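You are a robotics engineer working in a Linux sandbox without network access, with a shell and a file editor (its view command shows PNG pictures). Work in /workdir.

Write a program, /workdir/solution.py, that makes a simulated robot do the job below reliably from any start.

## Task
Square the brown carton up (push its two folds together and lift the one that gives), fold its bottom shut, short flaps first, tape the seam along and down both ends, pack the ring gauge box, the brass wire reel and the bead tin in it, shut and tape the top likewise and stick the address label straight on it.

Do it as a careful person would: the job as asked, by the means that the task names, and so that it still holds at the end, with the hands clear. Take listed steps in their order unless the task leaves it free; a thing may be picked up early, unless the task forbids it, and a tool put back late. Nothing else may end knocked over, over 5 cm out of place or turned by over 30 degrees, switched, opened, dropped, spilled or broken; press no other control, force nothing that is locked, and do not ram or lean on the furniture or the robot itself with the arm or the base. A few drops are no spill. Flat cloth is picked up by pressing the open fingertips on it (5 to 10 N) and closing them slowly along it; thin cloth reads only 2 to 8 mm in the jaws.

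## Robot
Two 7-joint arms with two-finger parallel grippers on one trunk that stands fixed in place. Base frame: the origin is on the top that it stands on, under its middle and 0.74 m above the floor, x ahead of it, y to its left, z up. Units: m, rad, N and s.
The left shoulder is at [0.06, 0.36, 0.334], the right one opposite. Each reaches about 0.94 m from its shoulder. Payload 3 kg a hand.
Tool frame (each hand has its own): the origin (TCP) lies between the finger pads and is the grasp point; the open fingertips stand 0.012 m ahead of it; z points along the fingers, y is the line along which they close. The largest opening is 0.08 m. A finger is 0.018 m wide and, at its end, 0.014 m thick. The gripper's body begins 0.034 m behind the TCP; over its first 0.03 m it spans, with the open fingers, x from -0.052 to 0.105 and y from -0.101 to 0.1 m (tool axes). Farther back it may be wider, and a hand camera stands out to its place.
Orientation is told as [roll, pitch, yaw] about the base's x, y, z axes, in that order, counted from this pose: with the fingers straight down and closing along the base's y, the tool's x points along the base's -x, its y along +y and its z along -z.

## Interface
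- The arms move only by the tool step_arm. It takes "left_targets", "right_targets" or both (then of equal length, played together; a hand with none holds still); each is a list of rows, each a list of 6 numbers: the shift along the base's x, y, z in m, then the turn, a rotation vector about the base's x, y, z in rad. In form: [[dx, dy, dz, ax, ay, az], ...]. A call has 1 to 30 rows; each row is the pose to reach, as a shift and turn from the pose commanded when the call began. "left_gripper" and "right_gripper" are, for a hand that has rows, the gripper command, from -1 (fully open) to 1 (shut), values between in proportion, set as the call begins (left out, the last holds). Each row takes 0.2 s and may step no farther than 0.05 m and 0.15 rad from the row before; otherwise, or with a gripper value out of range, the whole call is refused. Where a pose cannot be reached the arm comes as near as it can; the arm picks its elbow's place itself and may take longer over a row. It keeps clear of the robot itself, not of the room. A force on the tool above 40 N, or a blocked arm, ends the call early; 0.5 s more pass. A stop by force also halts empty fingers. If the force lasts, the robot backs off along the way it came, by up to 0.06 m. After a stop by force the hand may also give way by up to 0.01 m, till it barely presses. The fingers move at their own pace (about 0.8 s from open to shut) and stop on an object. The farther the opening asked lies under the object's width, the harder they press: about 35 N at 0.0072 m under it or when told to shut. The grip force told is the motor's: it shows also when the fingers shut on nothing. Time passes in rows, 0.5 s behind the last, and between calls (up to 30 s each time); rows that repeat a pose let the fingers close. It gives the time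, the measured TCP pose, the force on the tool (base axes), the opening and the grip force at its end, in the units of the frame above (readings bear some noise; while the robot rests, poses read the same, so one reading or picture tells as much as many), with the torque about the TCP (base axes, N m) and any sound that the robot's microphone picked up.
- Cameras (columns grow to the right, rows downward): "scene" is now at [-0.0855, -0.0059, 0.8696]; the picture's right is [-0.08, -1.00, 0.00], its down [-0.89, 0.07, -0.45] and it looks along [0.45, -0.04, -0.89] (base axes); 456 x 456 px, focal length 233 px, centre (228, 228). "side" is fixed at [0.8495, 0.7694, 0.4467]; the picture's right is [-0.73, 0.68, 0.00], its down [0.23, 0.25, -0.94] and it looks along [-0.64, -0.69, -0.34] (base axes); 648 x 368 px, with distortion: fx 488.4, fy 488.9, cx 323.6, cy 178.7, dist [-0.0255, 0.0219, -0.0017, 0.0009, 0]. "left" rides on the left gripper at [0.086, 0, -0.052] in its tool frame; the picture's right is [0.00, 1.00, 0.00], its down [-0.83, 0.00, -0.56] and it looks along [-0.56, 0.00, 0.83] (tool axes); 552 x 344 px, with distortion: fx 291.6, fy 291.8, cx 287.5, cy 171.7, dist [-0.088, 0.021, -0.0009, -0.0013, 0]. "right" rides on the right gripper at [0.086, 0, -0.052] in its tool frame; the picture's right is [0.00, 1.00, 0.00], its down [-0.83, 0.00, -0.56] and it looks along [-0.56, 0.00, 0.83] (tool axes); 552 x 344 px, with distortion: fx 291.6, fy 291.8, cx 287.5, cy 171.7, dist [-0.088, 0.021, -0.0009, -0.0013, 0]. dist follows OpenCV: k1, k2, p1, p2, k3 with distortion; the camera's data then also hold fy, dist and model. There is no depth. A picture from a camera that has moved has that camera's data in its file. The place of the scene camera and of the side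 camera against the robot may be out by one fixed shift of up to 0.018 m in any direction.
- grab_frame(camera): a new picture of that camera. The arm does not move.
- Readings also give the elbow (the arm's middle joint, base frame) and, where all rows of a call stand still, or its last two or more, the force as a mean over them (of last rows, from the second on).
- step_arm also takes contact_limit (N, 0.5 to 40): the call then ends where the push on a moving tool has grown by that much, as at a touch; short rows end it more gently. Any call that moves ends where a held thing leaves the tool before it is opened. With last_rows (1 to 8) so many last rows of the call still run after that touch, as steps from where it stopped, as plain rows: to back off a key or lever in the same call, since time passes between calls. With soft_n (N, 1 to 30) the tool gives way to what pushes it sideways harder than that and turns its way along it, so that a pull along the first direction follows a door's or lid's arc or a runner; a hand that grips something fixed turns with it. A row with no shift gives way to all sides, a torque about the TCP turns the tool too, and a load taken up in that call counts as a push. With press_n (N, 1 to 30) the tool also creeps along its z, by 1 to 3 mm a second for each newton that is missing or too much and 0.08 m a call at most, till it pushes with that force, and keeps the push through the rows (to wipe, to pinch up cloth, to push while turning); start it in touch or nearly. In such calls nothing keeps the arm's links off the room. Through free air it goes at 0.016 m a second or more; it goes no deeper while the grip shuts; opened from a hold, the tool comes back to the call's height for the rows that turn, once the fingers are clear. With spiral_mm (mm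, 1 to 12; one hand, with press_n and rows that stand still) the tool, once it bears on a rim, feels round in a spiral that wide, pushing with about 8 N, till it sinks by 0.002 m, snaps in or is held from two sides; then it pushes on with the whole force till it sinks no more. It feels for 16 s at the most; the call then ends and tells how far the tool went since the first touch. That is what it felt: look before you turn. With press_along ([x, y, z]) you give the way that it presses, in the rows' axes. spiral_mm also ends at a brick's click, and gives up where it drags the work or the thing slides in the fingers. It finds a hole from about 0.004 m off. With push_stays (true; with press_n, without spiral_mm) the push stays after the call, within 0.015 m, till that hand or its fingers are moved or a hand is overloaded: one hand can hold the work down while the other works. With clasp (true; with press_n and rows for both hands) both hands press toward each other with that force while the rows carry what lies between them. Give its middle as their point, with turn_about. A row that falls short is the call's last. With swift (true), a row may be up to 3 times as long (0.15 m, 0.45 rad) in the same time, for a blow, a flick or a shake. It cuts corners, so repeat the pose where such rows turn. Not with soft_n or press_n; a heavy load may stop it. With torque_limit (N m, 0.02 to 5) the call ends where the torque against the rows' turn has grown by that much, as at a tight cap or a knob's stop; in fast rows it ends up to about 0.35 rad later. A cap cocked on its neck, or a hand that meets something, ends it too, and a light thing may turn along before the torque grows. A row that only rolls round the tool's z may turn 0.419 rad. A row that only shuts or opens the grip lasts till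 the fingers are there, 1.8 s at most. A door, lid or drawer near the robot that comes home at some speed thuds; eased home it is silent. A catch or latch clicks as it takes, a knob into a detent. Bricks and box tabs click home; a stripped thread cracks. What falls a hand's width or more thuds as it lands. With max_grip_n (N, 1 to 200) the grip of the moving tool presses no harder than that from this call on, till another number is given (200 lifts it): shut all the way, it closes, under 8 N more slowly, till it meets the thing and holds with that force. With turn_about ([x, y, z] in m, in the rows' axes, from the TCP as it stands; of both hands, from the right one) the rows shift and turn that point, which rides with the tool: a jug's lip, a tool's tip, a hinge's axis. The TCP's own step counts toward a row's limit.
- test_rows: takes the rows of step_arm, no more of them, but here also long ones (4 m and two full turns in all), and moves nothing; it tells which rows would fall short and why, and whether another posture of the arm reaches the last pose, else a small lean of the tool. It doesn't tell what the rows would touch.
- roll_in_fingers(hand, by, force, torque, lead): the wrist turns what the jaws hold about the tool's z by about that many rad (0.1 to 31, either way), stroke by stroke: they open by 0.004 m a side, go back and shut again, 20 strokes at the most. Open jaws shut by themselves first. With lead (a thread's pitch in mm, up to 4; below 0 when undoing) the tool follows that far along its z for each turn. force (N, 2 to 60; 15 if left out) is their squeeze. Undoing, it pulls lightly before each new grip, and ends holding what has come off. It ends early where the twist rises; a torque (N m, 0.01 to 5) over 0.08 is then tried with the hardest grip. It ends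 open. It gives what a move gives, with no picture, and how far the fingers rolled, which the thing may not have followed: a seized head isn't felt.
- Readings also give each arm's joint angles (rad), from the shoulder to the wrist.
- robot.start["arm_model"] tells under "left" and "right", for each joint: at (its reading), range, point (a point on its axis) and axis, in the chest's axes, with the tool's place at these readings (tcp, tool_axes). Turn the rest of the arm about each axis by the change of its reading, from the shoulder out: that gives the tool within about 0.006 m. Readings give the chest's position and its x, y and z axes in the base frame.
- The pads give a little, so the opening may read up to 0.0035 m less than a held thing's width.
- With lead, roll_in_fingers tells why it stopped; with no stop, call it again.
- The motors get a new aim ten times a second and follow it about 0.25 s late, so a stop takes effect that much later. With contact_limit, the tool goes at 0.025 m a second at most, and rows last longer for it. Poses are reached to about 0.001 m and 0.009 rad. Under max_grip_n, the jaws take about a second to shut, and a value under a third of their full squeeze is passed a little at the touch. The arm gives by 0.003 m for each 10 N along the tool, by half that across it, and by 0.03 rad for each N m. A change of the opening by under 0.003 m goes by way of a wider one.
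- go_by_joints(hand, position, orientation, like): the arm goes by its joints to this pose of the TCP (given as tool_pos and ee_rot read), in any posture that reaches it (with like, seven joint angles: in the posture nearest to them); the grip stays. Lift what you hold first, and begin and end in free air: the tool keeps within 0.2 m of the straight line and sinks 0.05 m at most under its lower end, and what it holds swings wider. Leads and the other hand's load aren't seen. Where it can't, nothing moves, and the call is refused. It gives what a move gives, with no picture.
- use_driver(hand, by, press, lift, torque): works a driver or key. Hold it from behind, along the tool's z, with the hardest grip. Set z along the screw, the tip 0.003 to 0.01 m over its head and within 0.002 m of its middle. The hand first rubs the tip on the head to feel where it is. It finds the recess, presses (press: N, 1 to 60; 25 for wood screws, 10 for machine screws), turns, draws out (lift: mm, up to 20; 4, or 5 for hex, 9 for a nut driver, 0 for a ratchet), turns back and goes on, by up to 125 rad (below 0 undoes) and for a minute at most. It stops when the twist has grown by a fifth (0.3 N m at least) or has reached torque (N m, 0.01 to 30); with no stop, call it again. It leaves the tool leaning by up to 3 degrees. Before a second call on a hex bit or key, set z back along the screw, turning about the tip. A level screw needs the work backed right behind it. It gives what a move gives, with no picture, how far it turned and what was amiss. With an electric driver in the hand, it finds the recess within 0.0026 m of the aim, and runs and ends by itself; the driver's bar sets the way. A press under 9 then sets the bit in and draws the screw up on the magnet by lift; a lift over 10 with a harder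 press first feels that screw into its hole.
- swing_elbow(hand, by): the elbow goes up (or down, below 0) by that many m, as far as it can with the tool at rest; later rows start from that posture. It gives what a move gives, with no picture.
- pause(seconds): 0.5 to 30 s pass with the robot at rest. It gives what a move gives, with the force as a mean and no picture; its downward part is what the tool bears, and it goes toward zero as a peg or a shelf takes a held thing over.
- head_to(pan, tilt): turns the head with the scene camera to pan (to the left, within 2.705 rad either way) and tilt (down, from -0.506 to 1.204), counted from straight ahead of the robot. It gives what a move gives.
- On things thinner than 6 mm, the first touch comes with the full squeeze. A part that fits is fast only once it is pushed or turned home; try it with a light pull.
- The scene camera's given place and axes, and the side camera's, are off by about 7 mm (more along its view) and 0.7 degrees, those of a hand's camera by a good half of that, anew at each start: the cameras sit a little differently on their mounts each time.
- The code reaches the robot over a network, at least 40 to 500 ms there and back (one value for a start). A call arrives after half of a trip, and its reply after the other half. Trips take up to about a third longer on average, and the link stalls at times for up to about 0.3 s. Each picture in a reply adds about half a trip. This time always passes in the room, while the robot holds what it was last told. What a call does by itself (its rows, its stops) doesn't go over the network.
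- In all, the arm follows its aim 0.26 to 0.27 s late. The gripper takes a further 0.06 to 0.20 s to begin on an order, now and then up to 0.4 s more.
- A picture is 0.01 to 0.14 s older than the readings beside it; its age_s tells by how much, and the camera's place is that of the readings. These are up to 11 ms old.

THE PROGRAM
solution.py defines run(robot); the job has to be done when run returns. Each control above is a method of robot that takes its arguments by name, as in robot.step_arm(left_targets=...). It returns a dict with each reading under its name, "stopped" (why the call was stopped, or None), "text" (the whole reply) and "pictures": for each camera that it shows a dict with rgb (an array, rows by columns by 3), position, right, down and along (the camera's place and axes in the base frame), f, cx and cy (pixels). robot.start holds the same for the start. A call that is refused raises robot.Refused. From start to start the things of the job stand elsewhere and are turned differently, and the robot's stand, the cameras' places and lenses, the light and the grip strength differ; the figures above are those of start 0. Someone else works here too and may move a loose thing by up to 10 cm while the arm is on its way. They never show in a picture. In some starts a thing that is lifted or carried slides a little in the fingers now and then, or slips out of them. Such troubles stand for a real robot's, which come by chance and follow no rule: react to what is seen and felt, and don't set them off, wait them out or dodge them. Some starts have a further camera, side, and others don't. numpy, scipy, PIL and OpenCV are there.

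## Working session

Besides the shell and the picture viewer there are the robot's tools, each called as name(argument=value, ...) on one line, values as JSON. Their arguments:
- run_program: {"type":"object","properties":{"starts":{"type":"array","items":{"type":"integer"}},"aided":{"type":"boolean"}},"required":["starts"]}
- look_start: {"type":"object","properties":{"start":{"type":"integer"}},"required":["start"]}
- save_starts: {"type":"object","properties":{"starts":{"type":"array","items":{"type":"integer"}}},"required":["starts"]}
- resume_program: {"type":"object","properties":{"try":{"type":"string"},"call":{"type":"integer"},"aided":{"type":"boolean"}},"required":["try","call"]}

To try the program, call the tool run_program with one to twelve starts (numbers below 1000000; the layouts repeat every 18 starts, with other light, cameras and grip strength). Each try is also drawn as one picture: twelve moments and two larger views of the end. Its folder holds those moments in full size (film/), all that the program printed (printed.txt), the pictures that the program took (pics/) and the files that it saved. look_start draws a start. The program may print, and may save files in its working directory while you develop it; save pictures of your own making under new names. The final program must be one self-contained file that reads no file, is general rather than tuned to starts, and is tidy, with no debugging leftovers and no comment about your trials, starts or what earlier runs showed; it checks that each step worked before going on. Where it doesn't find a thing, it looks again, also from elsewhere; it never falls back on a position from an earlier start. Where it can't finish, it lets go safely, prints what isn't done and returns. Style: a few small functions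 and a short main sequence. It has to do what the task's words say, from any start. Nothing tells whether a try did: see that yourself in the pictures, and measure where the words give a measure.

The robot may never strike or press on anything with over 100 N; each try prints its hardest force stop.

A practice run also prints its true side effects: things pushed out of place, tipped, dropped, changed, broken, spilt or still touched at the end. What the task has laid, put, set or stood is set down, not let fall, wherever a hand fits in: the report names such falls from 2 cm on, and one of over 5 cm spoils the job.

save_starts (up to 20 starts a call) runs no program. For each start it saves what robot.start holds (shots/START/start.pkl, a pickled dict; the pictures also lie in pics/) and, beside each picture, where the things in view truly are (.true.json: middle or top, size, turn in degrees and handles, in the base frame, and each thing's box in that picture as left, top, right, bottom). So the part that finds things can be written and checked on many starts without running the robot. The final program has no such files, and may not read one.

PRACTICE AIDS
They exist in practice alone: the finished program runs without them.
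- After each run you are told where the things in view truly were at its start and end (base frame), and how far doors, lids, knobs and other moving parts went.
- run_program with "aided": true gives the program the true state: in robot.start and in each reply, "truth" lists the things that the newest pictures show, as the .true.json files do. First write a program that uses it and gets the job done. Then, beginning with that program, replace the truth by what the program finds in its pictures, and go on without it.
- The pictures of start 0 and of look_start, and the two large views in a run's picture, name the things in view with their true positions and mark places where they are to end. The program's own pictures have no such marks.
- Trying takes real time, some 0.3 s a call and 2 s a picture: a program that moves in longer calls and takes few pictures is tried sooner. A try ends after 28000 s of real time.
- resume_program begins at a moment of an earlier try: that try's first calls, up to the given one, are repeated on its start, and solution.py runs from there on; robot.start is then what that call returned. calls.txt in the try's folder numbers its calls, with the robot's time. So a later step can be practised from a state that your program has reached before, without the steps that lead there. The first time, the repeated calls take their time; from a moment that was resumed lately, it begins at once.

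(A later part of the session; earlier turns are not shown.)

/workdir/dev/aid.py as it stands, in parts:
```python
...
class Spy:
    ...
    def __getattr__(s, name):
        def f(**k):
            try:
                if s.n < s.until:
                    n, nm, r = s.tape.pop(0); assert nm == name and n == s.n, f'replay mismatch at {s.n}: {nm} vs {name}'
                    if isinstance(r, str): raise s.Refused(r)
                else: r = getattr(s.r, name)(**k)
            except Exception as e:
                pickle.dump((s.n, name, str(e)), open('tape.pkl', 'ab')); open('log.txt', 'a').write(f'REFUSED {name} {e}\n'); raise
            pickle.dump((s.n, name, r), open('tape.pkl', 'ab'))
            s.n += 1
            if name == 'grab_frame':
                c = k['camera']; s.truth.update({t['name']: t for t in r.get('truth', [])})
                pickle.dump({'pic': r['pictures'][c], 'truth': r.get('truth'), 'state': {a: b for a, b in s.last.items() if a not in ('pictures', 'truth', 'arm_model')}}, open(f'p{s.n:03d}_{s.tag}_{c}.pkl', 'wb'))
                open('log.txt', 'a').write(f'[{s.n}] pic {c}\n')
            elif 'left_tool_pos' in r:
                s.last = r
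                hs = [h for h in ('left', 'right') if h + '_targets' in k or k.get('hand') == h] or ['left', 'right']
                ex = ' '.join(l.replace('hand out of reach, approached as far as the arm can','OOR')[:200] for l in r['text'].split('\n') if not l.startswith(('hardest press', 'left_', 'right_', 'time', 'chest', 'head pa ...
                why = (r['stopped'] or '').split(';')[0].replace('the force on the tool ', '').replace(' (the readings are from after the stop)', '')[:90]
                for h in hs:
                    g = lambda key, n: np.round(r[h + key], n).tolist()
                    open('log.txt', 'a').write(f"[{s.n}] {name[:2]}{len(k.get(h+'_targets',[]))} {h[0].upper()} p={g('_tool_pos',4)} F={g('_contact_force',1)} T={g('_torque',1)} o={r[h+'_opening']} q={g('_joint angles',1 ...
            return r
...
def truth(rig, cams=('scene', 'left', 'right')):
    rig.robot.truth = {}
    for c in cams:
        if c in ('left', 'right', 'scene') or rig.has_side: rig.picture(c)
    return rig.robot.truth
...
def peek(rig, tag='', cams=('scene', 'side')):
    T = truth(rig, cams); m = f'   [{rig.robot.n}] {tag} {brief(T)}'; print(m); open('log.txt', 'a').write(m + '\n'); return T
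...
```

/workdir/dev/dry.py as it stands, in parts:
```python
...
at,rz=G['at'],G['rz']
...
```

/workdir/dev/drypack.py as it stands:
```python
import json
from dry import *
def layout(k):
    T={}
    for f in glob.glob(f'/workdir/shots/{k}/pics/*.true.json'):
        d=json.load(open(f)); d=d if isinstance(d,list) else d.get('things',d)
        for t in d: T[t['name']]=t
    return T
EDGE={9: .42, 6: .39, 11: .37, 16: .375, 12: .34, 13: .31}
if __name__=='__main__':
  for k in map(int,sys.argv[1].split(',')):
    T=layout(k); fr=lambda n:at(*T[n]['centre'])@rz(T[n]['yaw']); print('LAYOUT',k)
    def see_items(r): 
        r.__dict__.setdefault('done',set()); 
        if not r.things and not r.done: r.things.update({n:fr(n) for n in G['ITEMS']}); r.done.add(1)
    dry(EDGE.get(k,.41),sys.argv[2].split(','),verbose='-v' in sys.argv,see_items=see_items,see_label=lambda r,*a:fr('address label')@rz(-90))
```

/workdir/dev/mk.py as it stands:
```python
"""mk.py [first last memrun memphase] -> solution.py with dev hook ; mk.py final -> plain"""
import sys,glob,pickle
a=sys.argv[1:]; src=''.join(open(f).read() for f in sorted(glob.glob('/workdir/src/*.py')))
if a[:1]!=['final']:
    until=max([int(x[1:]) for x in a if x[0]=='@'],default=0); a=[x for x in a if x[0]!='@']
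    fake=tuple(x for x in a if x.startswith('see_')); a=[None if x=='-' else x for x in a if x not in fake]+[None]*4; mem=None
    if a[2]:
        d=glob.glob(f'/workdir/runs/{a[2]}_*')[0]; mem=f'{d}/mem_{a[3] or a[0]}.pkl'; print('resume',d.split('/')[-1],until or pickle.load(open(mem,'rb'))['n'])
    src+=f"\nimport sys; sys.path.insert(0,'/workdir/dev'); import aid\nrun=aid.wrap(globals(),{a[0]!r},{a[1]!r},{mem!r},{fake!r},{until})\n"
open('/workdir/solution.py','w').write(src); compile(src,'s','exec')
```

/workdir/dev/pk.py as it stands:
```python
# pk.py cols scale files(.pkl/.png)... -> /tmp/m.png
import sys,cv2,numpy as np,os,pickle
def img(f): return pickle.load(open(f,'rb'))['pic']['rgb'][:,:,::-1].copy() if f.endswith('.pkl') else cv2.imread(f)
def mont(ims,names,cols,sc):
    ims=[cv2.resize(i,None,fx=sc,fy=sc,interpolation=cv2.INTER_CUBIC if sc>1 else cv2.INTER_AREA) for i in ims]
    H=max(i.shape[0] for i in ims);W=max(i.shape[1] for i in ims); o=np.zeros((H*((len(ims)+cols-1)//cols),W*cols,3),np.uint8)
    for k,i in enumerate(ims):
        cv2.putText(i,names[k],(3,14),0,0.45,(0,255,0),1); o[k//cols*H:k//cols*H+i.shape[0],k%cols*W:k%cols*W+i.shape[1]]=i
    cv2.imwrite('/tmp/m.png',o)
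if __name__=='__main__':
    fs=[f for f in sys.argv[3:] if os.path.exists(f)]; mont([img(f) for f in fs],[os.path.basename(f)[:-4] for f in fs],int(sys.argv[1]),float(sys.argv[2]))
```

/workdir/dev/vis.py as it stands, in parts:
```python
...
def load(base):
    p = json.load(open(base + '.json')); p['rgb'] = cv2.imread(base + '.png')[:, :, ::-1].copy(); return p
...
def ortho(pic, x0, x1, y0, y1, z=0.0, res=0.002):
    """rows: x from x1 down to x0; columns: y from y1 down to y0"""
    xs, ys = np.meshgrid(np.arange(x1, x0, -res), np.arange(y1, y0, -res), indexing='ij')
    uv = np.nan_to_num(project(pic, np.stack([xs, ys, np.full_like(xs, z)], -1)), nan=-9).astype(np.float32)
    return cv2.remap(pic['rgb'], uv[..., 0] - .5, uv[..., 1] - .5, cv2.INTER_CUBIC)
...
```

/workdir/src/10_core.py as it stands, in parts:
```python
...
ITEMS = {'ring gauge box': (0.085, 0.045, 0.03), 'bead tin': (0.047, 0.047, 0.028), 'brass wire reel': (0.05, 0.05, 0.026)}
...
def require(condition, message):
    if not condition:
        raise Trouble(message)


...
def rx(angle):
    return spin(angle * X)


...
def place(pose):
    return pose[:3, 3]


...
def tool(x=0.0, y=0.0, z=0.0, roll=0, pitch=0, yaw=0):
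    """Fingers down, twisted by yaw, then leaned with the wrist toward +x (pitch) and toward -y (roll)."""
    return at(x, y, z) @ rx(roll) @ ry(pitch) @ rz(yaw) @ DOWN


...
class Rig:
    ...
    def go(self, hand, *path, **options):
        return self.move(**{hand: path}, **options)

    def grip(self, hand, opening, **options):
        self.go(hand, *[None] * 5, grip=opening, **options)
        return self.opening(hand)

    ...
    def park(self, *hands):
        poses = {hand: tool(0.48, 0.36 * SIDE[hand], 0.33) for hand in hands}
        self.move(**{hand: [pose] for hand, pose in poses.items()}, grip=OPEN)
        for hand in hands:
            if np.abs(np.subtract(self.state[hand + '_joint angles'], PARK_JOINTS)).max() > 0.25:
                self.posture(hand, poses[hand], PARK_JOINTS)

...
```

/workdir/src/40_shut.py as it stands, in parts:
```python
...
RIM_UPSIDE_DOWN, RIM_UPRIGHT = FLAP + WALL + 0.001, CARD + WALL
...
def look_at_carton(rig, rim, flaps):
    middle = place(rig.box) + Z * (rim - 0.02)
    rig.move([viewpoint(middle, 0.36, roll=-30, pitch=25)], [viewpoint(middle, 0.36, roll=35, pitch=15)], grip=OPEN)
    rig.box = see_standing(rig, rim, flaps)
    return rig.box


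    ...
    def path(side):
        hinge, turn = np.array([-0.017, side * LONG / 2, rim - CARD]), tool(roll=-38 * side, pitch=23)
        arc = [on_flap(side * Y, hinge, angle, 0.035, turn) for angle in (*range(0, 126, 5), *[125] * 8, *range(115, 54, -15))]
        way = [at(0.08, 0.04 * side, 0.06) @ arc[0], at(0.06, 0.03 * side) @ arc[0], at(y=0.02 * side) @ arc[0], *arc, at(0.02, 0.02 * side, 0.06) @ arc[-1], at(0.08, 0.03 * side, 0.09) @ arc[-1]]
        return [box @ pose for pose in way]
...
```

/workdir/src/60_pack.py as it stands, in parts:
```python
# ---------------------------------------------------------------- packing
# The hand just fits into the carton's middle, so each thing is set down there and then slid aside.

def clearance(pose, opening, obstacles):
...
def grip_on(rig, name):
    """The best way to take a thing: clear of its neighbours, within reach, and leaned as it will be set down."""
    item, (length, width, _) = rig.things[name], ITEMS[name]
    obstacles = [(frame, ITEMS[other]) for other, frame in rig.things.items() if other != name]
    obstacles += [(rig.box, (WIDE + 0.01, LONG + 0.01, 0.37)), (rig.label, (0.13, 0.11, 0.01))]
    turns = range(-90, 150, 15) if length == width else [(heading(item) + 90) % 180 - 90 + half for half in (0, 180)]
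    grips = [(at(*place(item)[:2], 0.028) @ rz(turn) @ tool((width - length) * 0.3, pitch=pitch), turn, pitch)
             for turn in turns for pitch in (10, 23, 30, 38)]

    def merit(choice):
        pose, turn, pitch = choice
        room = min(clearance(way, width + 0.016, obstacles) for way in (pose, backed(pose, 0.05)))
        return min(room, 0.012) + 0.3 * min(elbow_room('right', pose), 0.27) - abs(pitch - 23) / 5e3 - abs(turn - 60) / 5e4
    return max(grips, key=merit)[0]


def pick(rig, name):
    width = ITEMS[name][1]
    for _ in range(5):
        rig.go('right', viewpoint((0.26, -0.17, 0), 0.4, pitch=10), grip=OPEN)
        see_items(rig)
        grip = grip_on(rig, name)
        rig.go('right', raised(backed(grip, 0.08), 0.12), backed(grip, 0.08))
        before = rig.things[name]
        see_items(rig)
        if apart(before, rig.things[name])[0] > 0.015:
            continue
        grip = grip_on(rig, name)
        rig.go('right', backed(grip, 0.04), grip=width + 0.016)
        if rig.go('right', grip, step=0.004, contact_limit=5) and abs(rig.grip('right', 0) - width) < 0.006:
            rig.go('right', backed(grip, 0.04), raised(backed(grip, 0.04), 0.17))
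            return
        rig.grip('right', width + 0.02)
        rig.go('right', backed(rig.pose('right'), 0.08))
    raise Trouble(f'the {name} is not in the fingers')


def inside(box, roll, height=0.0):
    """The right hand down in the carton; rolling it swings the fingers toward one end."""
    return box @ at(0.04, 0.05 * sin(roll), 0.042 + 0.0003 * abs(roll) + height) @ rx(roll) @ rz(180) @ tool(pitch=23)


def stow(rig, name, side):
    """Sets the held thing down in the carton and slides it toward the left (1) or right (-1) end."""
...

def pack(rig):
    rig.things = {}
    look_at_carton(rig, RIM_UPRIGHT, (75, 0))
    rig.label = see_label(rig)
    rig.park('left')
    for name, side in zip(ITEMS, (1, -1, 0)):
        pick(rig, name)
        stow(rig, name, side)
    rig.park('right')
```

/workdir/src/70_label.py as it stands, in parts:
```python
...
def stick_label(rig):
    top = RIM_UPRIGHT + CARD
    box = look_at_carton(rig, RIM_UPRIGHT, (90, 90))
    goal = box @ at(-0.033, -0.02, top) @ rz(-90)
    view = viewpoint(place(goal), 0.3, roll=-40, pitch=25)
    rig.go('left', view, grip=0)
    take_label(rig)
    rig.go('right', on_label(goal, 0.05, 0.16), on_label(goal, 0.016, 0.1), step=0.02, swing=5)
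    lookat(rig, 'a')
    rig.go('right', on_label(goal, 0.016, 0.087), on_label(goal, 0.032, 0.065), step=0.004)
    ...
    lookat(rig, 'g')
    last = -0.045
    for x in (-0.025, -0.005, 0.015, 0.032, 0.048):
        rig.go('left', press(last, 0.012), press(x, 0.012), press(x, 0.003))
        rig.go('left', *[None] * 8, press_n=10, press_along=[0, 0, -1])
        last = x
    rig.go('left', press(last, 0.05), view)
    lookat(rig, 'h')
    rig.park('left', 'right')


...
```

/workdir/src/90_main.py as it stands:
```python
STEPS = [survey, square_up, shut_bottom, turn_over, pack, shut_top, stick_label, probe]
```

```bash
cd /workdir; tail -22 runs/038_start7/log.txt | cut -c1-260; python dev/pk.py 2 1.6 runs/038_start7/p155*.pkl runs/038_start7/p156*.pkl runs/038_start7/p175*.pkl runs/038_start7/p176*.pkl; python - <<'E'
import cv2,pickle,numpy as np
g=lambda n:pickle.load(open(f'/workdir/runs/038_start7/{n}.pkl','rb'))['pic']['rgb'][:,:,::-1]
a=[cv2.resize(g('p155_probe_scene')[130:290,110:310],None,fx=4,fy=4,interpolation=cv2.INTER_CUBIC),cv2.resize(g('p156_probe_side')[120:280,180:380],None,fx=4,fy=4,interpolation=cv2.INTER_CUBIC)]
b=[cv2.resize(g('p175_probe_scene')[130:290,110:310],None,fx=4,fy=4,interpolation=cv2.INTER_CUBIC),cv2.resize(g('p176_probe_side')[120:280,180:380],None,fx=4,fy=4,interpolation=cv2.INTER_CUBIC)]
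cv2.imwrite('/tmp/m.png',cv2.resize(np.vstack([np.hstack(a),np.hstack(b)]),None,fx=.75,fy=.75))
E
```

```text
   [156] probe backb=90 backt=-77 backW=93 frontb=90 leftb=90 leftt=0 leftW=87 rightb=90 rightt=-0 rightW=87 ([0.234, 0.15, 0.052], 78.0, 90) ([0.31, 0.134, 0.008], 78.0)
[157] st4 R p=[0.35 0.127 0.0691] F=[1.1 -0.2 0.4] T=[-0.0 -0.0 0.0] o=0.0451 q=[0.7 0.5 0.4 2.1 -1.1 0.7 -1.0]  the right forearm leant on something up to 9 N
[158] st3 R p=[0.3503 0.1299 0.0618] F=[-0.3 -0.3 0.0] T=[0.0 0.0 -0.0] o=0.0451 q=[0.7 0.6 0.4 2.1 -1.0 0.6 -1.1]  
[159] st2 R p=[0.3494 0.1291 0.059] F=[-0.1 0.4 -0.1] T=[0.0 0.0 0.0] o=0.0451 q=[0.7 0.6 0.4 2.1 -1.0 0.6 -1.1]  
[160] st3 R p=[0.3497 0.1292 0.0547] F=[-0.5 0.0 -0.4] T=[-0.0 0.0 0.0] o=0.0451 q=[0.7 0.6 0.4 2.1 -1.0 0.6 -1.1]  
[161] st2 R p=[0.35 0.129 0.0516] F=[-0.6 0.7 0.1] T=[0.0 0.0 -0.0] o=0.0451 q=[0.7 0.6 0.4 2.1 -1.0 0.6 -1.0]  
[162] st2 R p=[0.3499 0.1291 0.0491] F=[0.3 0.0 -1.0] T=[-0.0 0.0 0.0] o=0.0451 q=[0.7 0.6 0.4 2.1 -1.0 0.6 -1.0]  
[163] st2 R p=[0.3499 0.129 0.0456] F=[-0.7 0.1 -0.1] T=[0.0 0.0 0.0] o=0.0451 q=[0.7 0.6 0.4 2.1 -1.0 0.6 -1.0]  
[164] st2 R p=[0.3488 0.1294 0.0434] F=[-1.1 0.6 0.2] T=[0.0 -0.0 0.0] o=0.0451 q=[0.7 0.6 0.4 2.1 -1.0 0.6 -1.0]  
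[165] st2 R p=[0.3499 0.1312 0.0418] F=[0.4 0.1 -0.1] T=[0.0 -0.0 -0.0] o=0.0451 q=[0.7 0.6 0.4 2.1 -1.0 0.6 -1.0]  the right forearm leant on something up to 18 N
[166] st4 R p=[0.3499 0.1265 0.067] F=[0.9 -0.2 -0.7] T=[0.0 0.0 0.0] o=0.0451 q=[0.7 0.5 0.4 2.1 -1.0 0.6 -1.1]  the right forearm leant on something up to 19 N
[167] st7 R p=[0.3526 0.1406 0.0671] F=[-0.6 0.4 -0.5] T=[-0.1 0.0 -0.0] o=0.0451 q=[0.7 0.5 0.3 2.2 -1.3 0.4 -0.7]  
[168] st3 R p=[0.3526 0.1412 0.062] F=[0.9 -0.2 0.3] T=[0.0 0.0 -0.0] o=0.0451 q=[0.7 0.5 0.3 2.2 -1.3 0.4 -0.7]  
[169] st2 R p=[0.3523 0.141 0.0601] F=[-0.4 0.2 1.6] T=[-0.0 0.1 -0.0] o=0.0451 q=[0.7 0.6 0.3 2.1 -1.3 0.4 -0.7]  
[170] st2 R p=[0.352 0.1399 0.0559] F=[0.4 0.8 1.8] T=[-0.1 0.1 -0.0] o=0.0451 q=[0.7 0.6 0.3 2.1 -1.3 0.4 -0.7]  
[171] st2 R p=[0.352 0.1404 0.0555] F=[-0.2 0.1 1.2] T=[-0.0 0.1 0.0] o=0.0451 q=[0.7 0.6 0.3 2.1 -1.3 0.4 -0.7] stopped in row 2 (right hand): changed by as much as was asked 
[172] st8 R p=[0.3535 0.134 0.0716] F=[12.3 11.5 -10.7] T=[2.0 -0.4 -0.8] o=0.0451 q=[0.7 0.5 0.4 2.1 -1.0 0.6 -1.0]  the right forearm leant on something up to 24 N
[173] st4 R p=[0.3496 0.1331 0.0672] F=[1.0 13.4 13.5] T=[1.1 -0.8 -2.6] o=0.0451 q=[0.6 0.6 0.4 2.1 -0.9 0.6 -1.1]  the right forearm leant on something up to 39 N
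[174] st4 R p=[0.3482 0.1329 0.0681] F=[0.4 -1.6 -1.7] T=[0.1 -0.0 -0.1] o=0.0451 q=[0.6 0.6 0.4 2.1 -0.9 0.6 -1.1] stopped in row 2 (right hand): the arm was blocked (forearm on something outside) the right forearm leant on something up to 49 N
[175] pic scene
[176] pic side
   [176] final backb=90 backt=-77 backW=93 frontb=90 frontt=-2 leftb=90 leftW=87 rightb=90 rightt=-10 rightW=87 ([0.239, 0.153, 0.052], 77.0, 90) ([0.314, 0.135, 0.008], 77.0)
```

View /tmp/m.png

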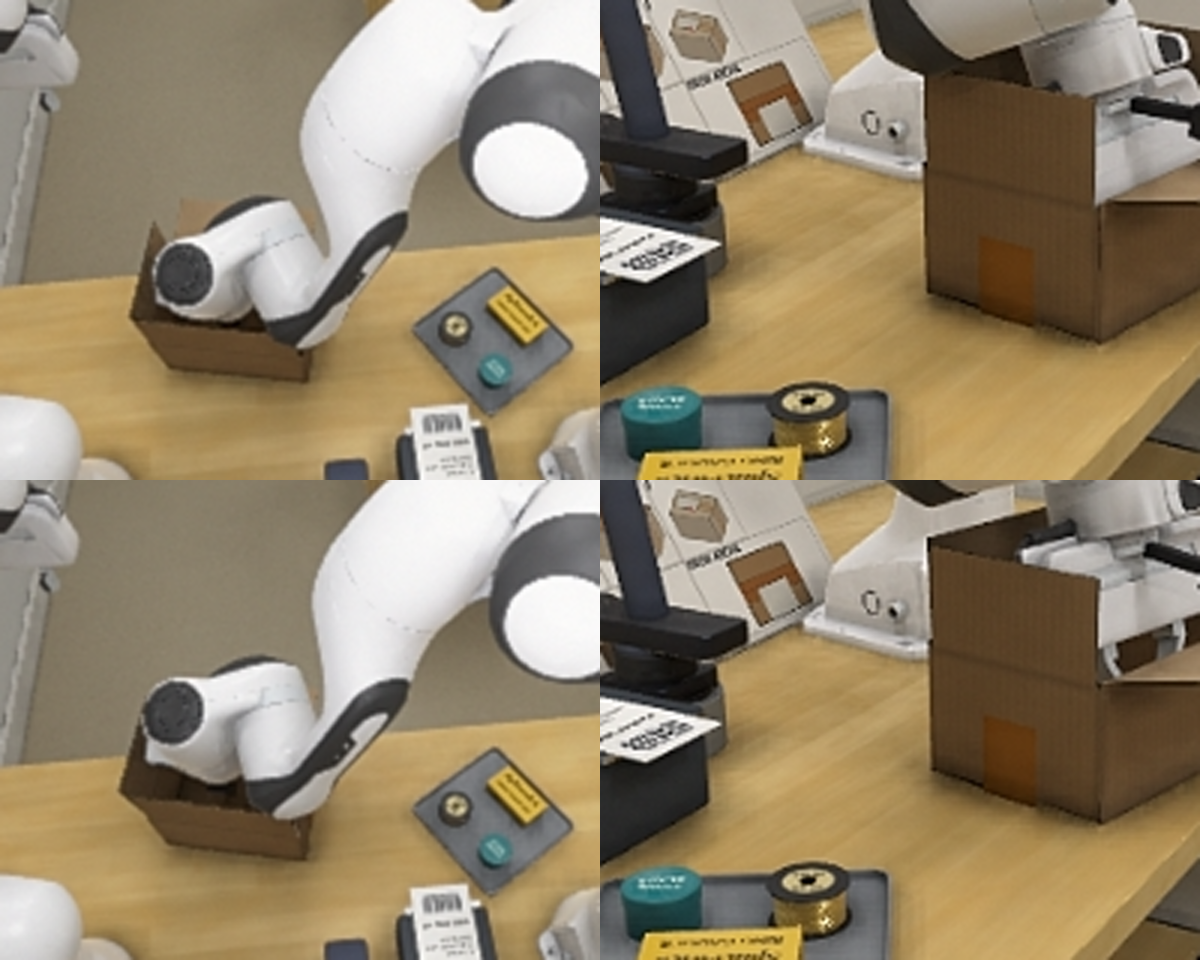

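```bash
cd /workdir; rm src/80_exp.py; echo 'STEPS = [survey, square_up, shut_bottom, turn_over, pack, shut_top, stick_label]' > src/90_main.py
python - <<'E'
s=open('src/60_pack.py').read()
a=s.index('def inside('); b=s.index('def pack(')
s=s[:a]+'''def stow(rig, name):
    """Lowers the held thing into the carton; the hand just fits between its ends."""
    x, z, pitch = PLACES[name]

    def inside(height):
        return rig.box @ at(x, -0.003, height) @ rx(-3) @ rz(180) @ tool(pitch=pitch)

    rig.go('right', inside(0.24), inside(0.17))
    require(rig.go('right', inside(z + 0.02), step=0.005, contact_limit=6), 'the hand does not go into the carton')
    rig.go('right', inside(z), step=0.002, contact_limit=3)
    rig.grip('right', ITEMS[name][1] + 0.014)
    peek(rig, name, ('right',))
    rig.go('right', inside(0.17), inside(0.24), step=0.02)
    del rig.things[name]


'''+s[b:]
s=s.replace('''    for name, side in zip(ITEMS, (1, -1, 0)):
        pick(rig, name)
        stow(rig, name, side)
''','''    for name in ITEMS:
        pick(rig, name)
        stow(rig, name)
    look_at_carton(rig, RIM_UPRIGHT, (75, 0))
''').replace("rig.park('right')\n","rig.park('left', 'right')\n")
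s=s.replace('''# The hand just fits into the carton's middle, so each thing is set down there and then slid aside.
''','''# The hand fits only into the carton's middle, so the box goes on the floor there and the round things on the box.

PLACES = {'ring gauge box': (0.033, 0.05, 19), 'bead tin': (0.046, 0.058, 20), 'brass wire reel': (-0.007, 0.06, 7)}

''')
s=s.replace("at(*place(item)[:2], 0.028)","at(*place(item)[:2], 0.004 + height - 0.002)").replace("item, (length, width, _) = rig.things[name], ITEMS[name]","item, (length, width, height) = rig.things[name], ITEMS[name]").replace("abs(pitch - 23)","abs(pitch - PLACES[name][2])").replace("(10, 23, 30, 38)","(8, 14, 20, 26, 32, 38)")
open('src/60_pack.py','w').write(s)
E
cd dev; python drypack.py 7,11,13,12,0,16 pack | cut -c1-140; cd ..; python dev/mk.py pack stick_label 033 end
```

```text
LAYOUT 7
resume 033_start7 138Traceback (most recent call last):
  File "/workdir/dev/drypack.py", line 16, in <module>
    dry(EDGE.get(k,.41),sys.argv[2].split(','),verbose='-v' in sys.argv,see_items=see_items,see_label=lambda r,*a:fr('address label')@rz(-90))
    ~~~^^^^^^^^^^^^^^^^^^^^^^^^^^^^^^^^^^^^^^^^^^^^^^^^^^^^^^^^^^^^^^^^^^^^^^^^^^^^^^^^^^^^^^^^^^^^^^^^^^^^^^^^^^^^^^^^^^^^^^^^^^^^^^^^^^^^^^^
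  File "/workdir/dev/dry.py", line 39, in dry
    G.update(require=lambda c,m:None,peek=lambda *a,**k:None,lookat=lambda *a:None,see_label=lambda r,*a:{.31:at(.01,-.17,.075)@rz(-23),.34:at(.04,-.18,.075)@rz(-6),.42:at(.08,-.17,.075)@rz(18),.39:at(.04,-.15,.075),.37:at(.04,-.13,.075)@rz(-7),.375:at(.03,-.13,.075)}.get(edge,at(.08,-.13,.075)),see_edge=lambda r:edge,see_flat=lambda r:at(max(edge-.101,.258),.035)@rz(-8),see_standing=lambda r,*a:r.box,see_gun=lambda r,*a:at(*gun[:2],.029)@rz(gun[2])@at(-.142,.0435),**see)
    ~~~~~~~~^^^^^^^^^^^^^^^^^^^^^^^^^^^^^^^^^^^^^^^^^^^^^^^^^^^^^^^^^^^^^^^^^^^^^^^^^^^^^^^^^^^^^^^^^^^^^^^^^^^^^^^^^^^^^^^^^^^^^^^^^^^^^^^^^^^^^^^^^^^^^^^^^^^^^^^^^^^^^^^^^^^^^^^^^^^^^^^^^^^^^^^^^^^^^^^^^^^^^^^^^^^^^^^^^^^^^^^^^^^^^^^^^^^^^^^^^^^^^^^^^^^^^^^^^^^^^^^^^^^^^^^^^^^^^^^^^^^^^^^^^^^^^^^^^^^^^^^^^^^^^^^^^^^^^^^^^^^^^^^^^^^^^^^^^^^^^^^^^^^^^^^^^^^^^^^^^^^^^^^^^^^^^^^^^^^^^^^^^^^^^^^^^^^^^^^^^^^^^^^^^^^^^^^^^^^^^^^^^^^^^^^^^^^^^^^^^^^^^^^^^^^^^^^^^^^^^^^^^^^^^^^^
TypeError: dict.update() got multiple values for keyword argument 'see_label'
```

```bash
cd /workdir; sed -i "s/(0.046, 0.058, 20)/(0.046, 0.061, 20)/; s/(-0.007, 0.06, 7)/(-0.007, 0.059, 7)/" src/60_pack.py; sed -i 's/@at(-.142,.0435),\*\*see)/@at(-.142,.0435)); G.update(see)/' dev/dry.py; cd dev; python drypack.py 7,11,13,12,0,16 pack 2>&1 | cut -c1-140; cd ..; python dev/mk.py pack stick_label 033 end
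```

```text
LAYOUT 7
== 0.41 pack
LAYOUT 11
== 0.37 pack
pick:606 R m=-0.01(j4) gap=0.036 hand-base q=[0.2 -0.7 0.2 3.0 0.6 1.4 0.6]
LAYOUT 13
== 0.31 pack
LAYOUT 12
== 0.34 pack
LAYOUT 0
== 0.41 pack
LAYOUT 16
== 0.375 pack
resume 033_start7 138
```

```bash
cd /workdir; sed -i "s/raised(backed(grip, 0.04), 0.17))/at(0.05, 0, 0.17) @ backed(grip, 0.04))/; s/rig.go('right', raised(backed(grip, 0.08), 0.12), backed(grip, 0.08))/rig.go('right', at(0.04, 0, 0.12) @ backed(grip, 0.08), backed(grip, 0.08))/" src/60_pack.py; python dev/mk.py pack stick_label 033 end
```

```text
resume 033_start7 138
```

resume_program(try="033_start7", call=138, aided=true)

```text
start 7: the program ran to its end; ended at 862 s after 188 calls; force stops 0; side effects: ring gauge box was let fall 2 cm into its place; picture: runs/039_start7/film.png
truly, at the start (base frame, m): brown carton middle [0.254, 0.135, 0.002], turned 90.0 degrees; ring gauge box middle [0.279, -0.278, 0.019], turned -148.0 degrees; brown carton inside top [0.299, 0.135, 0.079], turned 90.0 degrees; brass wire reel middle [0.27, -0.184, 0.017], turned -148.0 degrees; bead tin middle [0.197, -0.229, 0.018], turned -148.0 degrees; address label middle [0.08, -0.13, 0.075], turned 90.0 degrees; brown carton front bottom flap middle [0.343, 0.135, 0.002], turned to 0.0 degrees (shut 90.0, open 0.0); brown carton left bottom flap middle [0.339, 0.105, 0.008], turned to 0.0 degrees (shut 90.0, open 0.0); brown carton back bottom flap middle [0.343, 0.285, 0.011], turned to 0.0 degrees (shut 90.0, open 0.0); brown carton left wall middle [0.254, 0.105, 0.008], turned to 2.0 degrees (shut 90.0, open 0.0)
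truly, at the end (base frame, m): brown carton middle [0.236, 0.148, 0.052], turned 80.0 degrees; address label middle [0.276, 0.123, 0.105], turned -10.0 degrees; brown carton right top flap middle [0.326, 0.205, 0.099], turned to 89.9 degrees (shut 90.0, open 0.0); brown carton right wall middle [0.331, 0.243, 0.052], turned to 87.5 degrees (shut 90.0, open 0.0); brown carton back top flap middle [0.351, 0.134, 0.103], turned to 89.9 degrees (shut 90.0, open 0.0); brown carton back wall middle [0.389, 0.128, 0.052], turned to 92.5 degrees (shut 90.0, open 0.0); brown carton front top flap middle [0.274, 0.141, 0.103], turned to 90.2 degrees (shut 90.0, open 0.0); brown carton left top flap middle [0.299, 0.07, 0.099], turned to 89.9 degrees (shut 90.0, open 0.0); picking tray middle [0.255, -0.24, 0.006], turned -148.0 degrees
truly, parts that move: brown carton front bottom flap turns from 90 (shut) to 0 (open) degrees: 0 at the start, 0 to 90 on the way, 90 at the end; brown carton left bottom flap turns from 90 (shut) to 0 (open) degrees: 0 at the start, 0 to 89.7 on the way, 89.7 at the end; brown carton back bottom flap turns from 90 (shut) to 0 (open) degrees: 0 at the start, 0 to 90 on the way, 90 at the end; brown carton left wall turns from 90 (shut) to 0 (open) degrees: 2 at the start, 2 to 87.5 on the way, 87.5 at the end; brown carton right top flap turns from 90 (shut) to 0 (open) degrees: -0 at the start, -0 to 90.9 on the way, 89.9 at the end; brown carton back top flap turns from 90 (shut) to 0 (open) degrees: -77.3 at the start, -77.3 to 90.3 on the way, 89.9 at the end; brown carton right wall turns from 90 (shut) to 0 (open) degrees: 87.4 at the start, 87.4 to 87.5 on the way, 87.5 at the end; brown carton front top flap turns from 90 (shut) to 0 (open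) degrees: 0.1 at the start, 0.1 to 90.3 on the way, 90.2 at the end
.326,0.13,0.019]/-14/0 tin[0.35,0.125,0.048]/18/0 reel[0.301,0.137,0.047]/-40/0 ([0.234, 0.15, 0.052], 78.0, 90) ([0.31, 0.134, 0.008], 78.0)
   [197] standing backb=90 backt=-77 backW=93 frontt=0 leftb=90 leftt=0 leftW=87 rightb=90 rightt=-0 rightW=87 box[0.326,0.13,0.019]/-14/0 tin[0.35,0.125,0.048]/18/0 reel[0.301,0.137,0.047]/-40/0 ([0.234, 0.15, 0.052], 78.0, 90) ([0.31, 0.134, 0.008], 78.0)
== shut_top at call 198
   [203] standing backb=90 backt=-77 backW=93 frontt=0 leftb=90 leftt=0 leftW=87 rightb=90 rightt=-0 rightW=87 box[0.326,0.13,0.019]/-14/0 tin[0.35,0.125,0.048]/18/0 reel[0.301,0.137,0.047]/-40/0 ([0.234, 0.15, 0.052], 78.0, 90) ([0.31, 0.134, 0.008], 78.0)
   [253] taped backt=90 frontb=90 frontt=90 leftb=90 leftt=90 leftW=88 rightb=90 rightt=90 rightW=88 box[0.328,0.131,0.019]/-12/0 tin[0.352,0.127,0.048]/20/0 reel[0.303,0.137,0.046]/-38/0 ([0.236, 0.148, 0.052], 80.0, 90) ([0.312, 0.135, 0.008], 80.0)
== stick_label at call 262
   [267] standing backb=90 backt=90 backW=92 frontt=90 leftb=90 leftt=90 leftW=88 rightb=90 rightt=90 rightW=88 box[0.328,0.131,0.019]/-12/0 tin[0.352,0.127,0.048]/20/0 reel[0.303,0.137,0.047]/-38/0 ([0.236, 0.148, 0.052], 80.0, 90) ([0.312, 0.135, 0.008], 80.0)
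a 282 (array([-0.0333,  0.001 ,  0.168 ]), np.float64(-1.0000000000000018), 51, [0.125, 0.21]) 0.0007 [ 0.2  0.7 -1. ] [-0.1  0.1 -0.7]
b 286 (array([-0.0327, -0.008 ,  0.14  ]), np.float64(-1.7763568394002505e-15), 39, [0.105, 0.175]) 0.0007 [0.1 0.5 0.7] [ 0.  -0.1  0.4]
c 290 (array([-0.0326, -0.0141,  0.13  ]), np.float64(-1.7763568394002505e-15), 26, [0.105, 0.156]) 0.0007 [ 0.1  0.  -0.3] [ 0.5 -0.6 -0.2]
d 296 (array([-0.0338, -0.0133,  0.13  ]), np.float64(-1.7763568394002505e-15), 36, [0.105, 0.155]) 0.0007 [ 0.7  4.2 -2.7] [-3.  -1.4  9.9]
e 300 (array([-0.0336, -0.0143,  0.128 ]), np.float64(-1.7763568394002505e-15), 30, [0.105, 0.151]) 0.0106 [ 0.2 -0.1 -0.2] [-3.9 -2.9 11.5]
f 304 (array([-0.0334, -0.0213,  0.107 ]), np.float64(-1.7763568394002505e-15), 6, [0.105, 0.11]) 0.0106 [-0.1 -0.2  0.4] [-2.7 -2.7  9.6]
g 308 (array([-0.0334, -0.0213,  0.107 ]), np.float64(-1.7763568394002505e-15), 6, [0.105, 0.11]) 0.0106 [ 0.  -0.2  0.9] [-4.1 -1.4 10.4]
h 322 (array([-0.0334, -0.0213,  0.105 ]), np.float64(-1.7763568394002505e-15), 0, [0.105, 0.106]) 0.0106 [ 0.7 -0.4  0. ] [-0.2 -0.7 -0.2]
== end at call 323
   [325] final backt=90 backW=92 frontt=90 leftt=90 rightt=90 rightW=88 label[0.276,0.123,0.105]/-10/0 ([0.236, 0.148, 0.052], 80.0, 90) None
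```

```bash
cd /workdir
grep -n "leant\|stopped" runs/039_start7/log.txt | cut -c1-220 | head -20; ls runs/039_start7/p3*; python dev/pk.py 3 1.0 runs/039_start7/p{195,196}*_{left,right}.pkl runs/039_start7/p{288,298,302,320,321}*_{left,right}.pkl
```

```text
40:[174] st11 R p=[0.3547 0.125 0.0667] F=[0.1 0.2 0.8] T=[0.0 -0.0 0.0] o=0.0456 q=[0.8 0.5 0.3 2.1 -0.9 0.7 -1.1] stopped in row 10 (right hand): changed by as much as was asked 
56:[189] st10 R p=[0.3028 0.1369 0.0633] F=[-0.5 -0.6 -0.7] T=[-0.0 0.0 0.0] o=0.0488 q=[0.8 0.5 0.3 2.2 -0.5 0.6 -1.4] stopped in row 10 (right hand): changed by as much as was asked 
117:[237] st14 L p=[0.3565 0.3532 0.2289] F=[-0.5 0.5 -4.2] T=[0.3 -0.1 -0.0] o=0.0219 q=[-1.3 1.1 1.5 2.2 -0.4 2.1 -2.7] stopped in row 6 (left hand): changed by as much as was asked 
138:[257] st8 L p=[0.2697 0.5676 0.0328] F=[0.1 0.2 -2.1] T=[0.1 0.0 -0.0] o=0.022 q=[-1.9 0.5 1.0 2.7 -1.0 0.9 0.2] stopped in row 5 (left hand): changed by as much as was asked 
runs/039_start7/p300_stick_label_side.pkl
runs/039_start7/p302_stick_label_left.pkl
runs/039_start7/p303_stick_label_right.pkl
runs/039_start7/p304_stick_label_side.pkl
runs/039_start7/p306_stick_label_left.pkl
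runs/039_start7/p307_stick_label_right.pkl
runs/039_start7/p308_stick_label_side.pkl
runs/039_start7/p320_stick_label_left.pkl
runs/039_start7/p321_stick_label_right.pkl
runs/039_start7/p322_stick_label_side.pkl
runs/039_start7/p324_stick_label_scene.pkl
runs/039_start7/p325_stick_label_side.pkl
```

View /tmp/m.png

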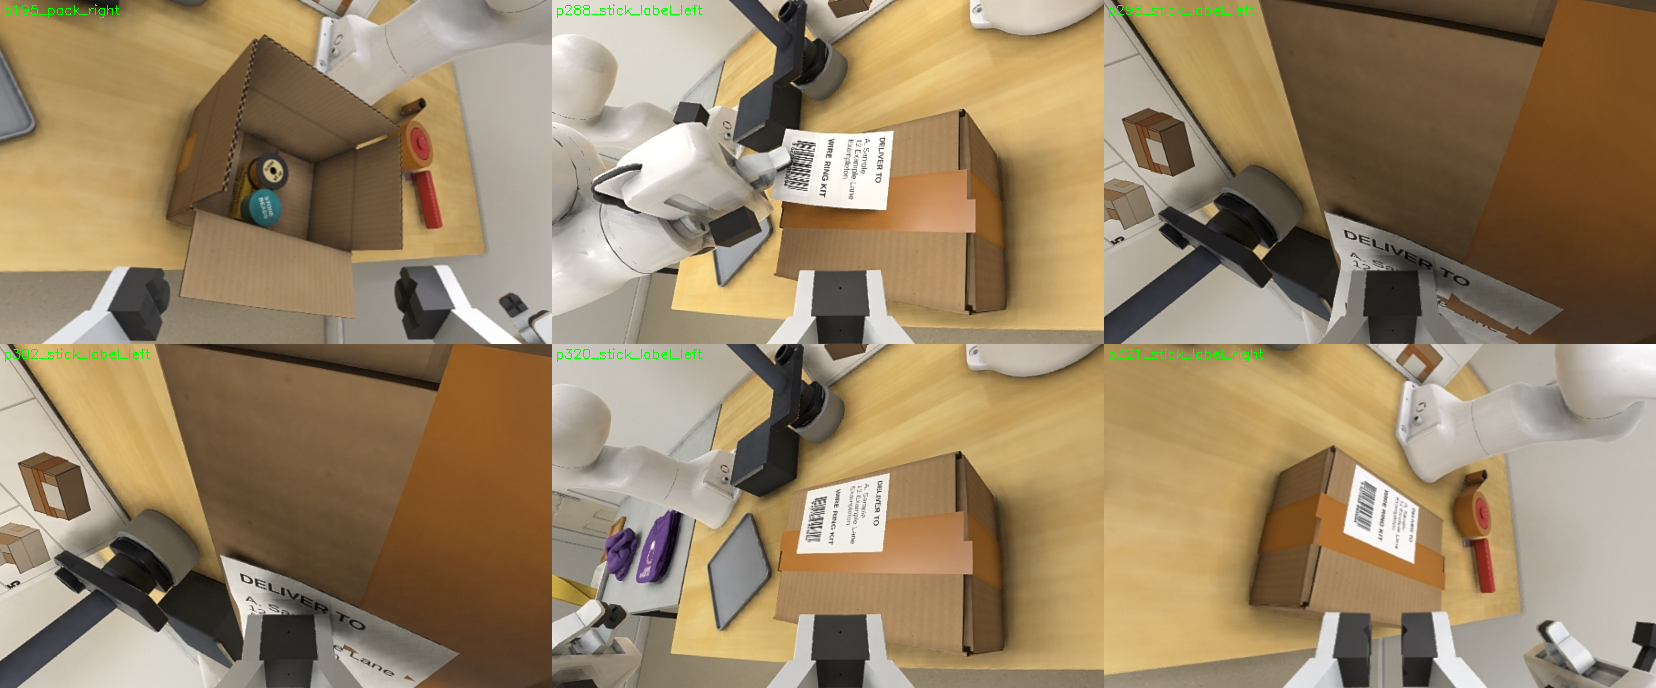

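```bash
cd /workdir; sed -i "s/(0.033, 0.05, 19)/(0.033, 0.047, 19)/; s/0.004 + height - 0.002)/0.004 + height)/; s/(0.046, 0.061, 20)/(0.046, 0.059, 20)/; s/(-0.007, 0.059, 7)/(-0.007, 0.057, 7)/" src/60_pack.py; sed -i 's/    top = RIM_UPRIGHT + CARD$/    top = RIM_UPRIGHT/' src/70_label.py; python dev/pk.py 6 0.7 $(for k in $(seq 0 17); do echo shots/$k/pics/000_scene.png; done); ls shots/3/pics
```

```text
000_left.json
000_left.png
000_left.true.json
000_right.json
000_right.png
000_right.true.json
000_scene.json
000_scene.png
000_scene.true.json
000_side.json
000_side.png
000_side.true.json
```

View /tmp/m.png

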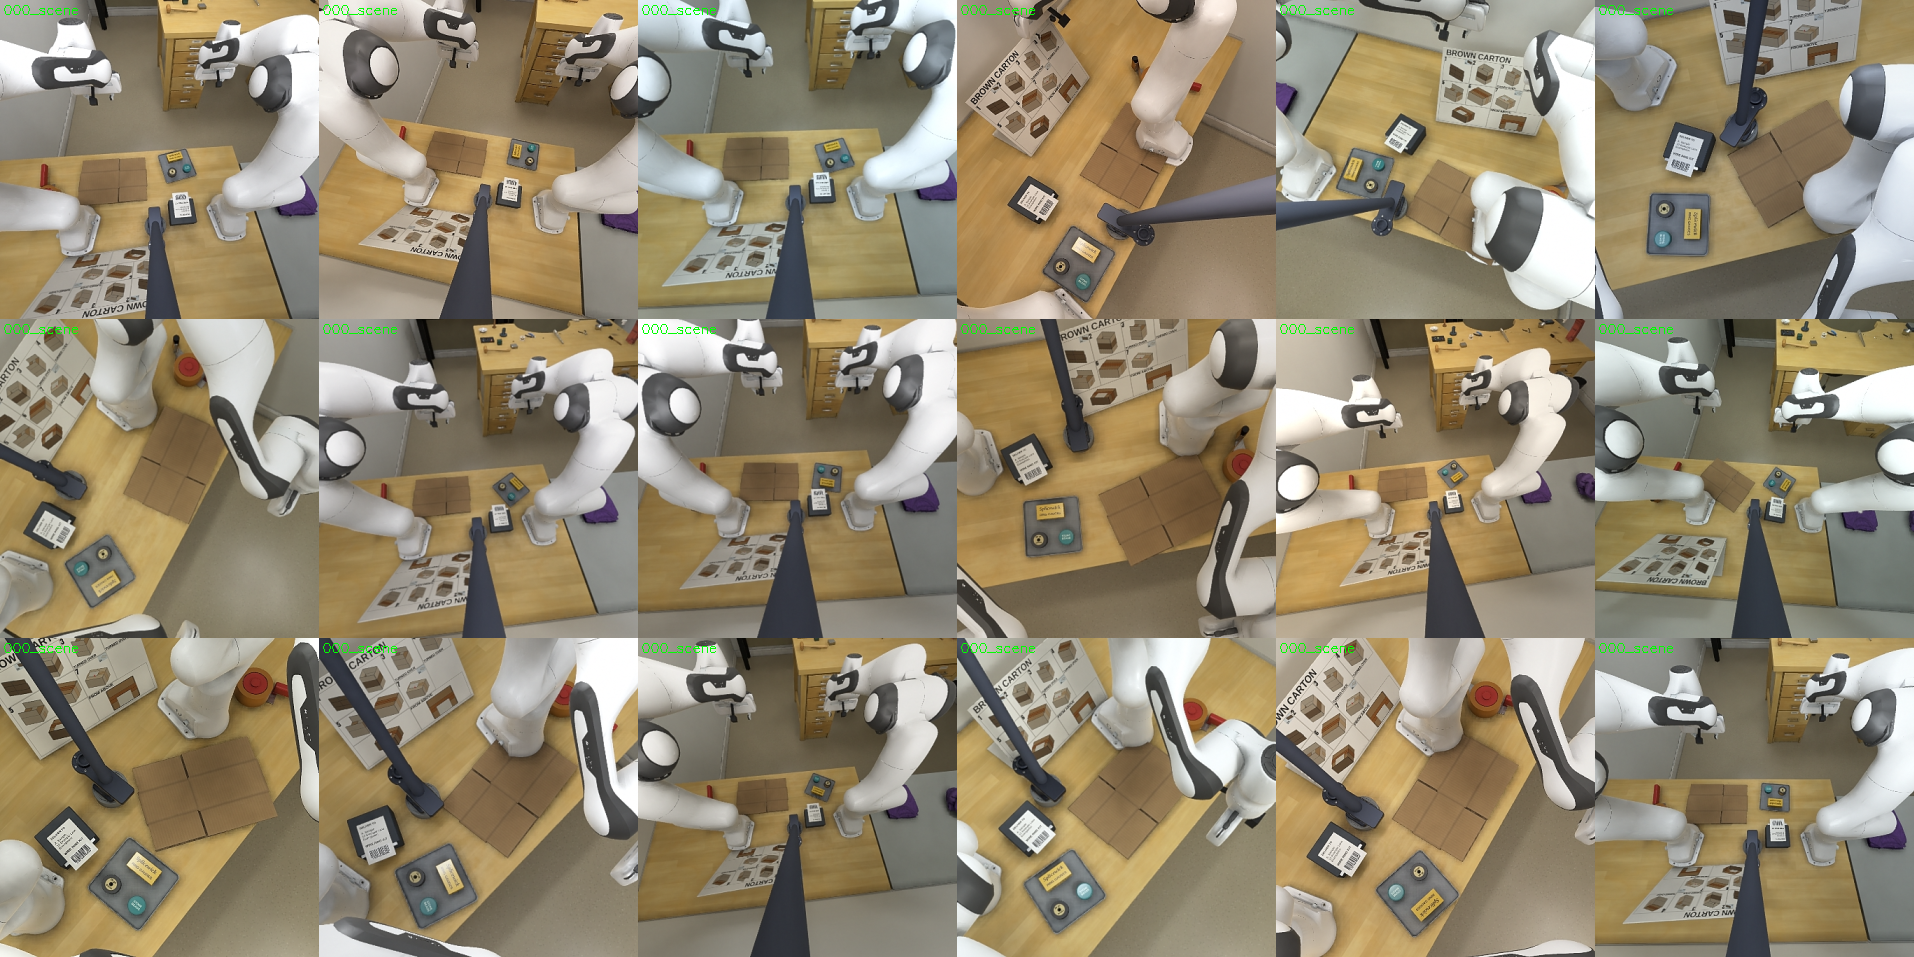

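```bash
cd /workdir; cat > /tmp/o.py <<'E'
import sys; sys.path.insert(0,'/workdir/dev')
from vis import *; from drypack import layout
import pickle
out=[]
for k in (3,4,5):
    p=load(f'/workdir/shots/{k}/pics/000_scene'); o=ortho(p,-.35,.85,-.75,.75,res=.0025)[:,:,::-1].copy()
    for x in np.arange(-.3,.81,.1): cv2.putText(o,'%.1f'%x,(0,int((.85-x)/.0025)+4),0,.35,(0,255,0))
    for y in np.arange(-.7,.71,.1): cv2.putText(o,'%.1f'%y,(int((.75-y)/.0025)-10,10),0,.35,(0,255,0))
    out.append(o); print(k,{n:(t['centre'][:2],t['yaw']) for n,t in layout(k).items() if 'centre' in t and 'flap' not in n and 'wall' not in n})
    s=pickle.load(open(f'/workdir/shots/{k}/start.pkl','rb')); print(s['left_tool_pos'],s['right_tool_pos'],s['left_ee_rot'],list(s['pictures']))
im=[cv2.resize(cv2.imread(f'/workdir/shots/{k}/pics/000_side.png') if cv2.imread(f'/workdir/shots/{k}/pics/000_side.png') is not None else np.zeros((9,9,3),np.uint8),(600,340)) for k in (3,4,5)]
cv2.imwrite('/tmp/m.png',np.vstack([np.hstack(out),np.hstack(im)]))
E
python /tmp/o.py 2>&1 | grep -v WARN
```

```text
3 {'ring gauge box': ([0.057, 0.128], 179.0), 'brass wire reel': ([0.101, 0.212], 179.0), 'bead tin': ([0.015, 0.214], 179.0), 'address label': ([0.27, 0.08], -90.0), 'carton leaflet': ([0.516, -0.26], -90.0), 'label feeder': ([0.296, 0.08], -90.0)}
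[0.6272, 0.0699, 0.3054] [0.5248, -0.4053, 0.2773] [0.0, 0.0, 0.0] ['scene', 'right', 'left', 'side']
4 {'brown carton': ([0.083, -0.171], -103.0), 'ring gauge box': ([0.086, 0.197], 1.0), 'brass wire reel': ([0.046, 0.11], 1.0), 'bead tin': ([0.132, 0.113], 1.0), 'address label': ([0.25, 0.057], -105.0), 'carton leaflet': ([0.513, -0.234], -82.0), 'label feeder': ([0.275, 0.05], -105.0), 'red tape gun': ([0.145, -0.546], -3.0)}
[0.5461, -0.0397, 0.3328] [0.4069, -0.3904, 0.3261] [0.0, 0.0, 0.0] ['scene', 'right', 'left', 'side']
5 {'brown carton': ([0.06, 0.162], 151.0), 'ring gauge box': ([0.315, 0.031], 31.0), 'brass wire reel': ([0.322, -0.064], 31.0), 'bead tin': ([0.396, -0.02], 31.0), 'address label': ([0.16, -0.09], 104.0), 'picking tray': ([0.338, -0.008], 31.0)}
[0.3668, 0.5062, 0.2567] [0.6142, 0.0468, 0.3149] [0.0, 0.0, 0.0] ['scene', 'right', 'left', 'side']
```

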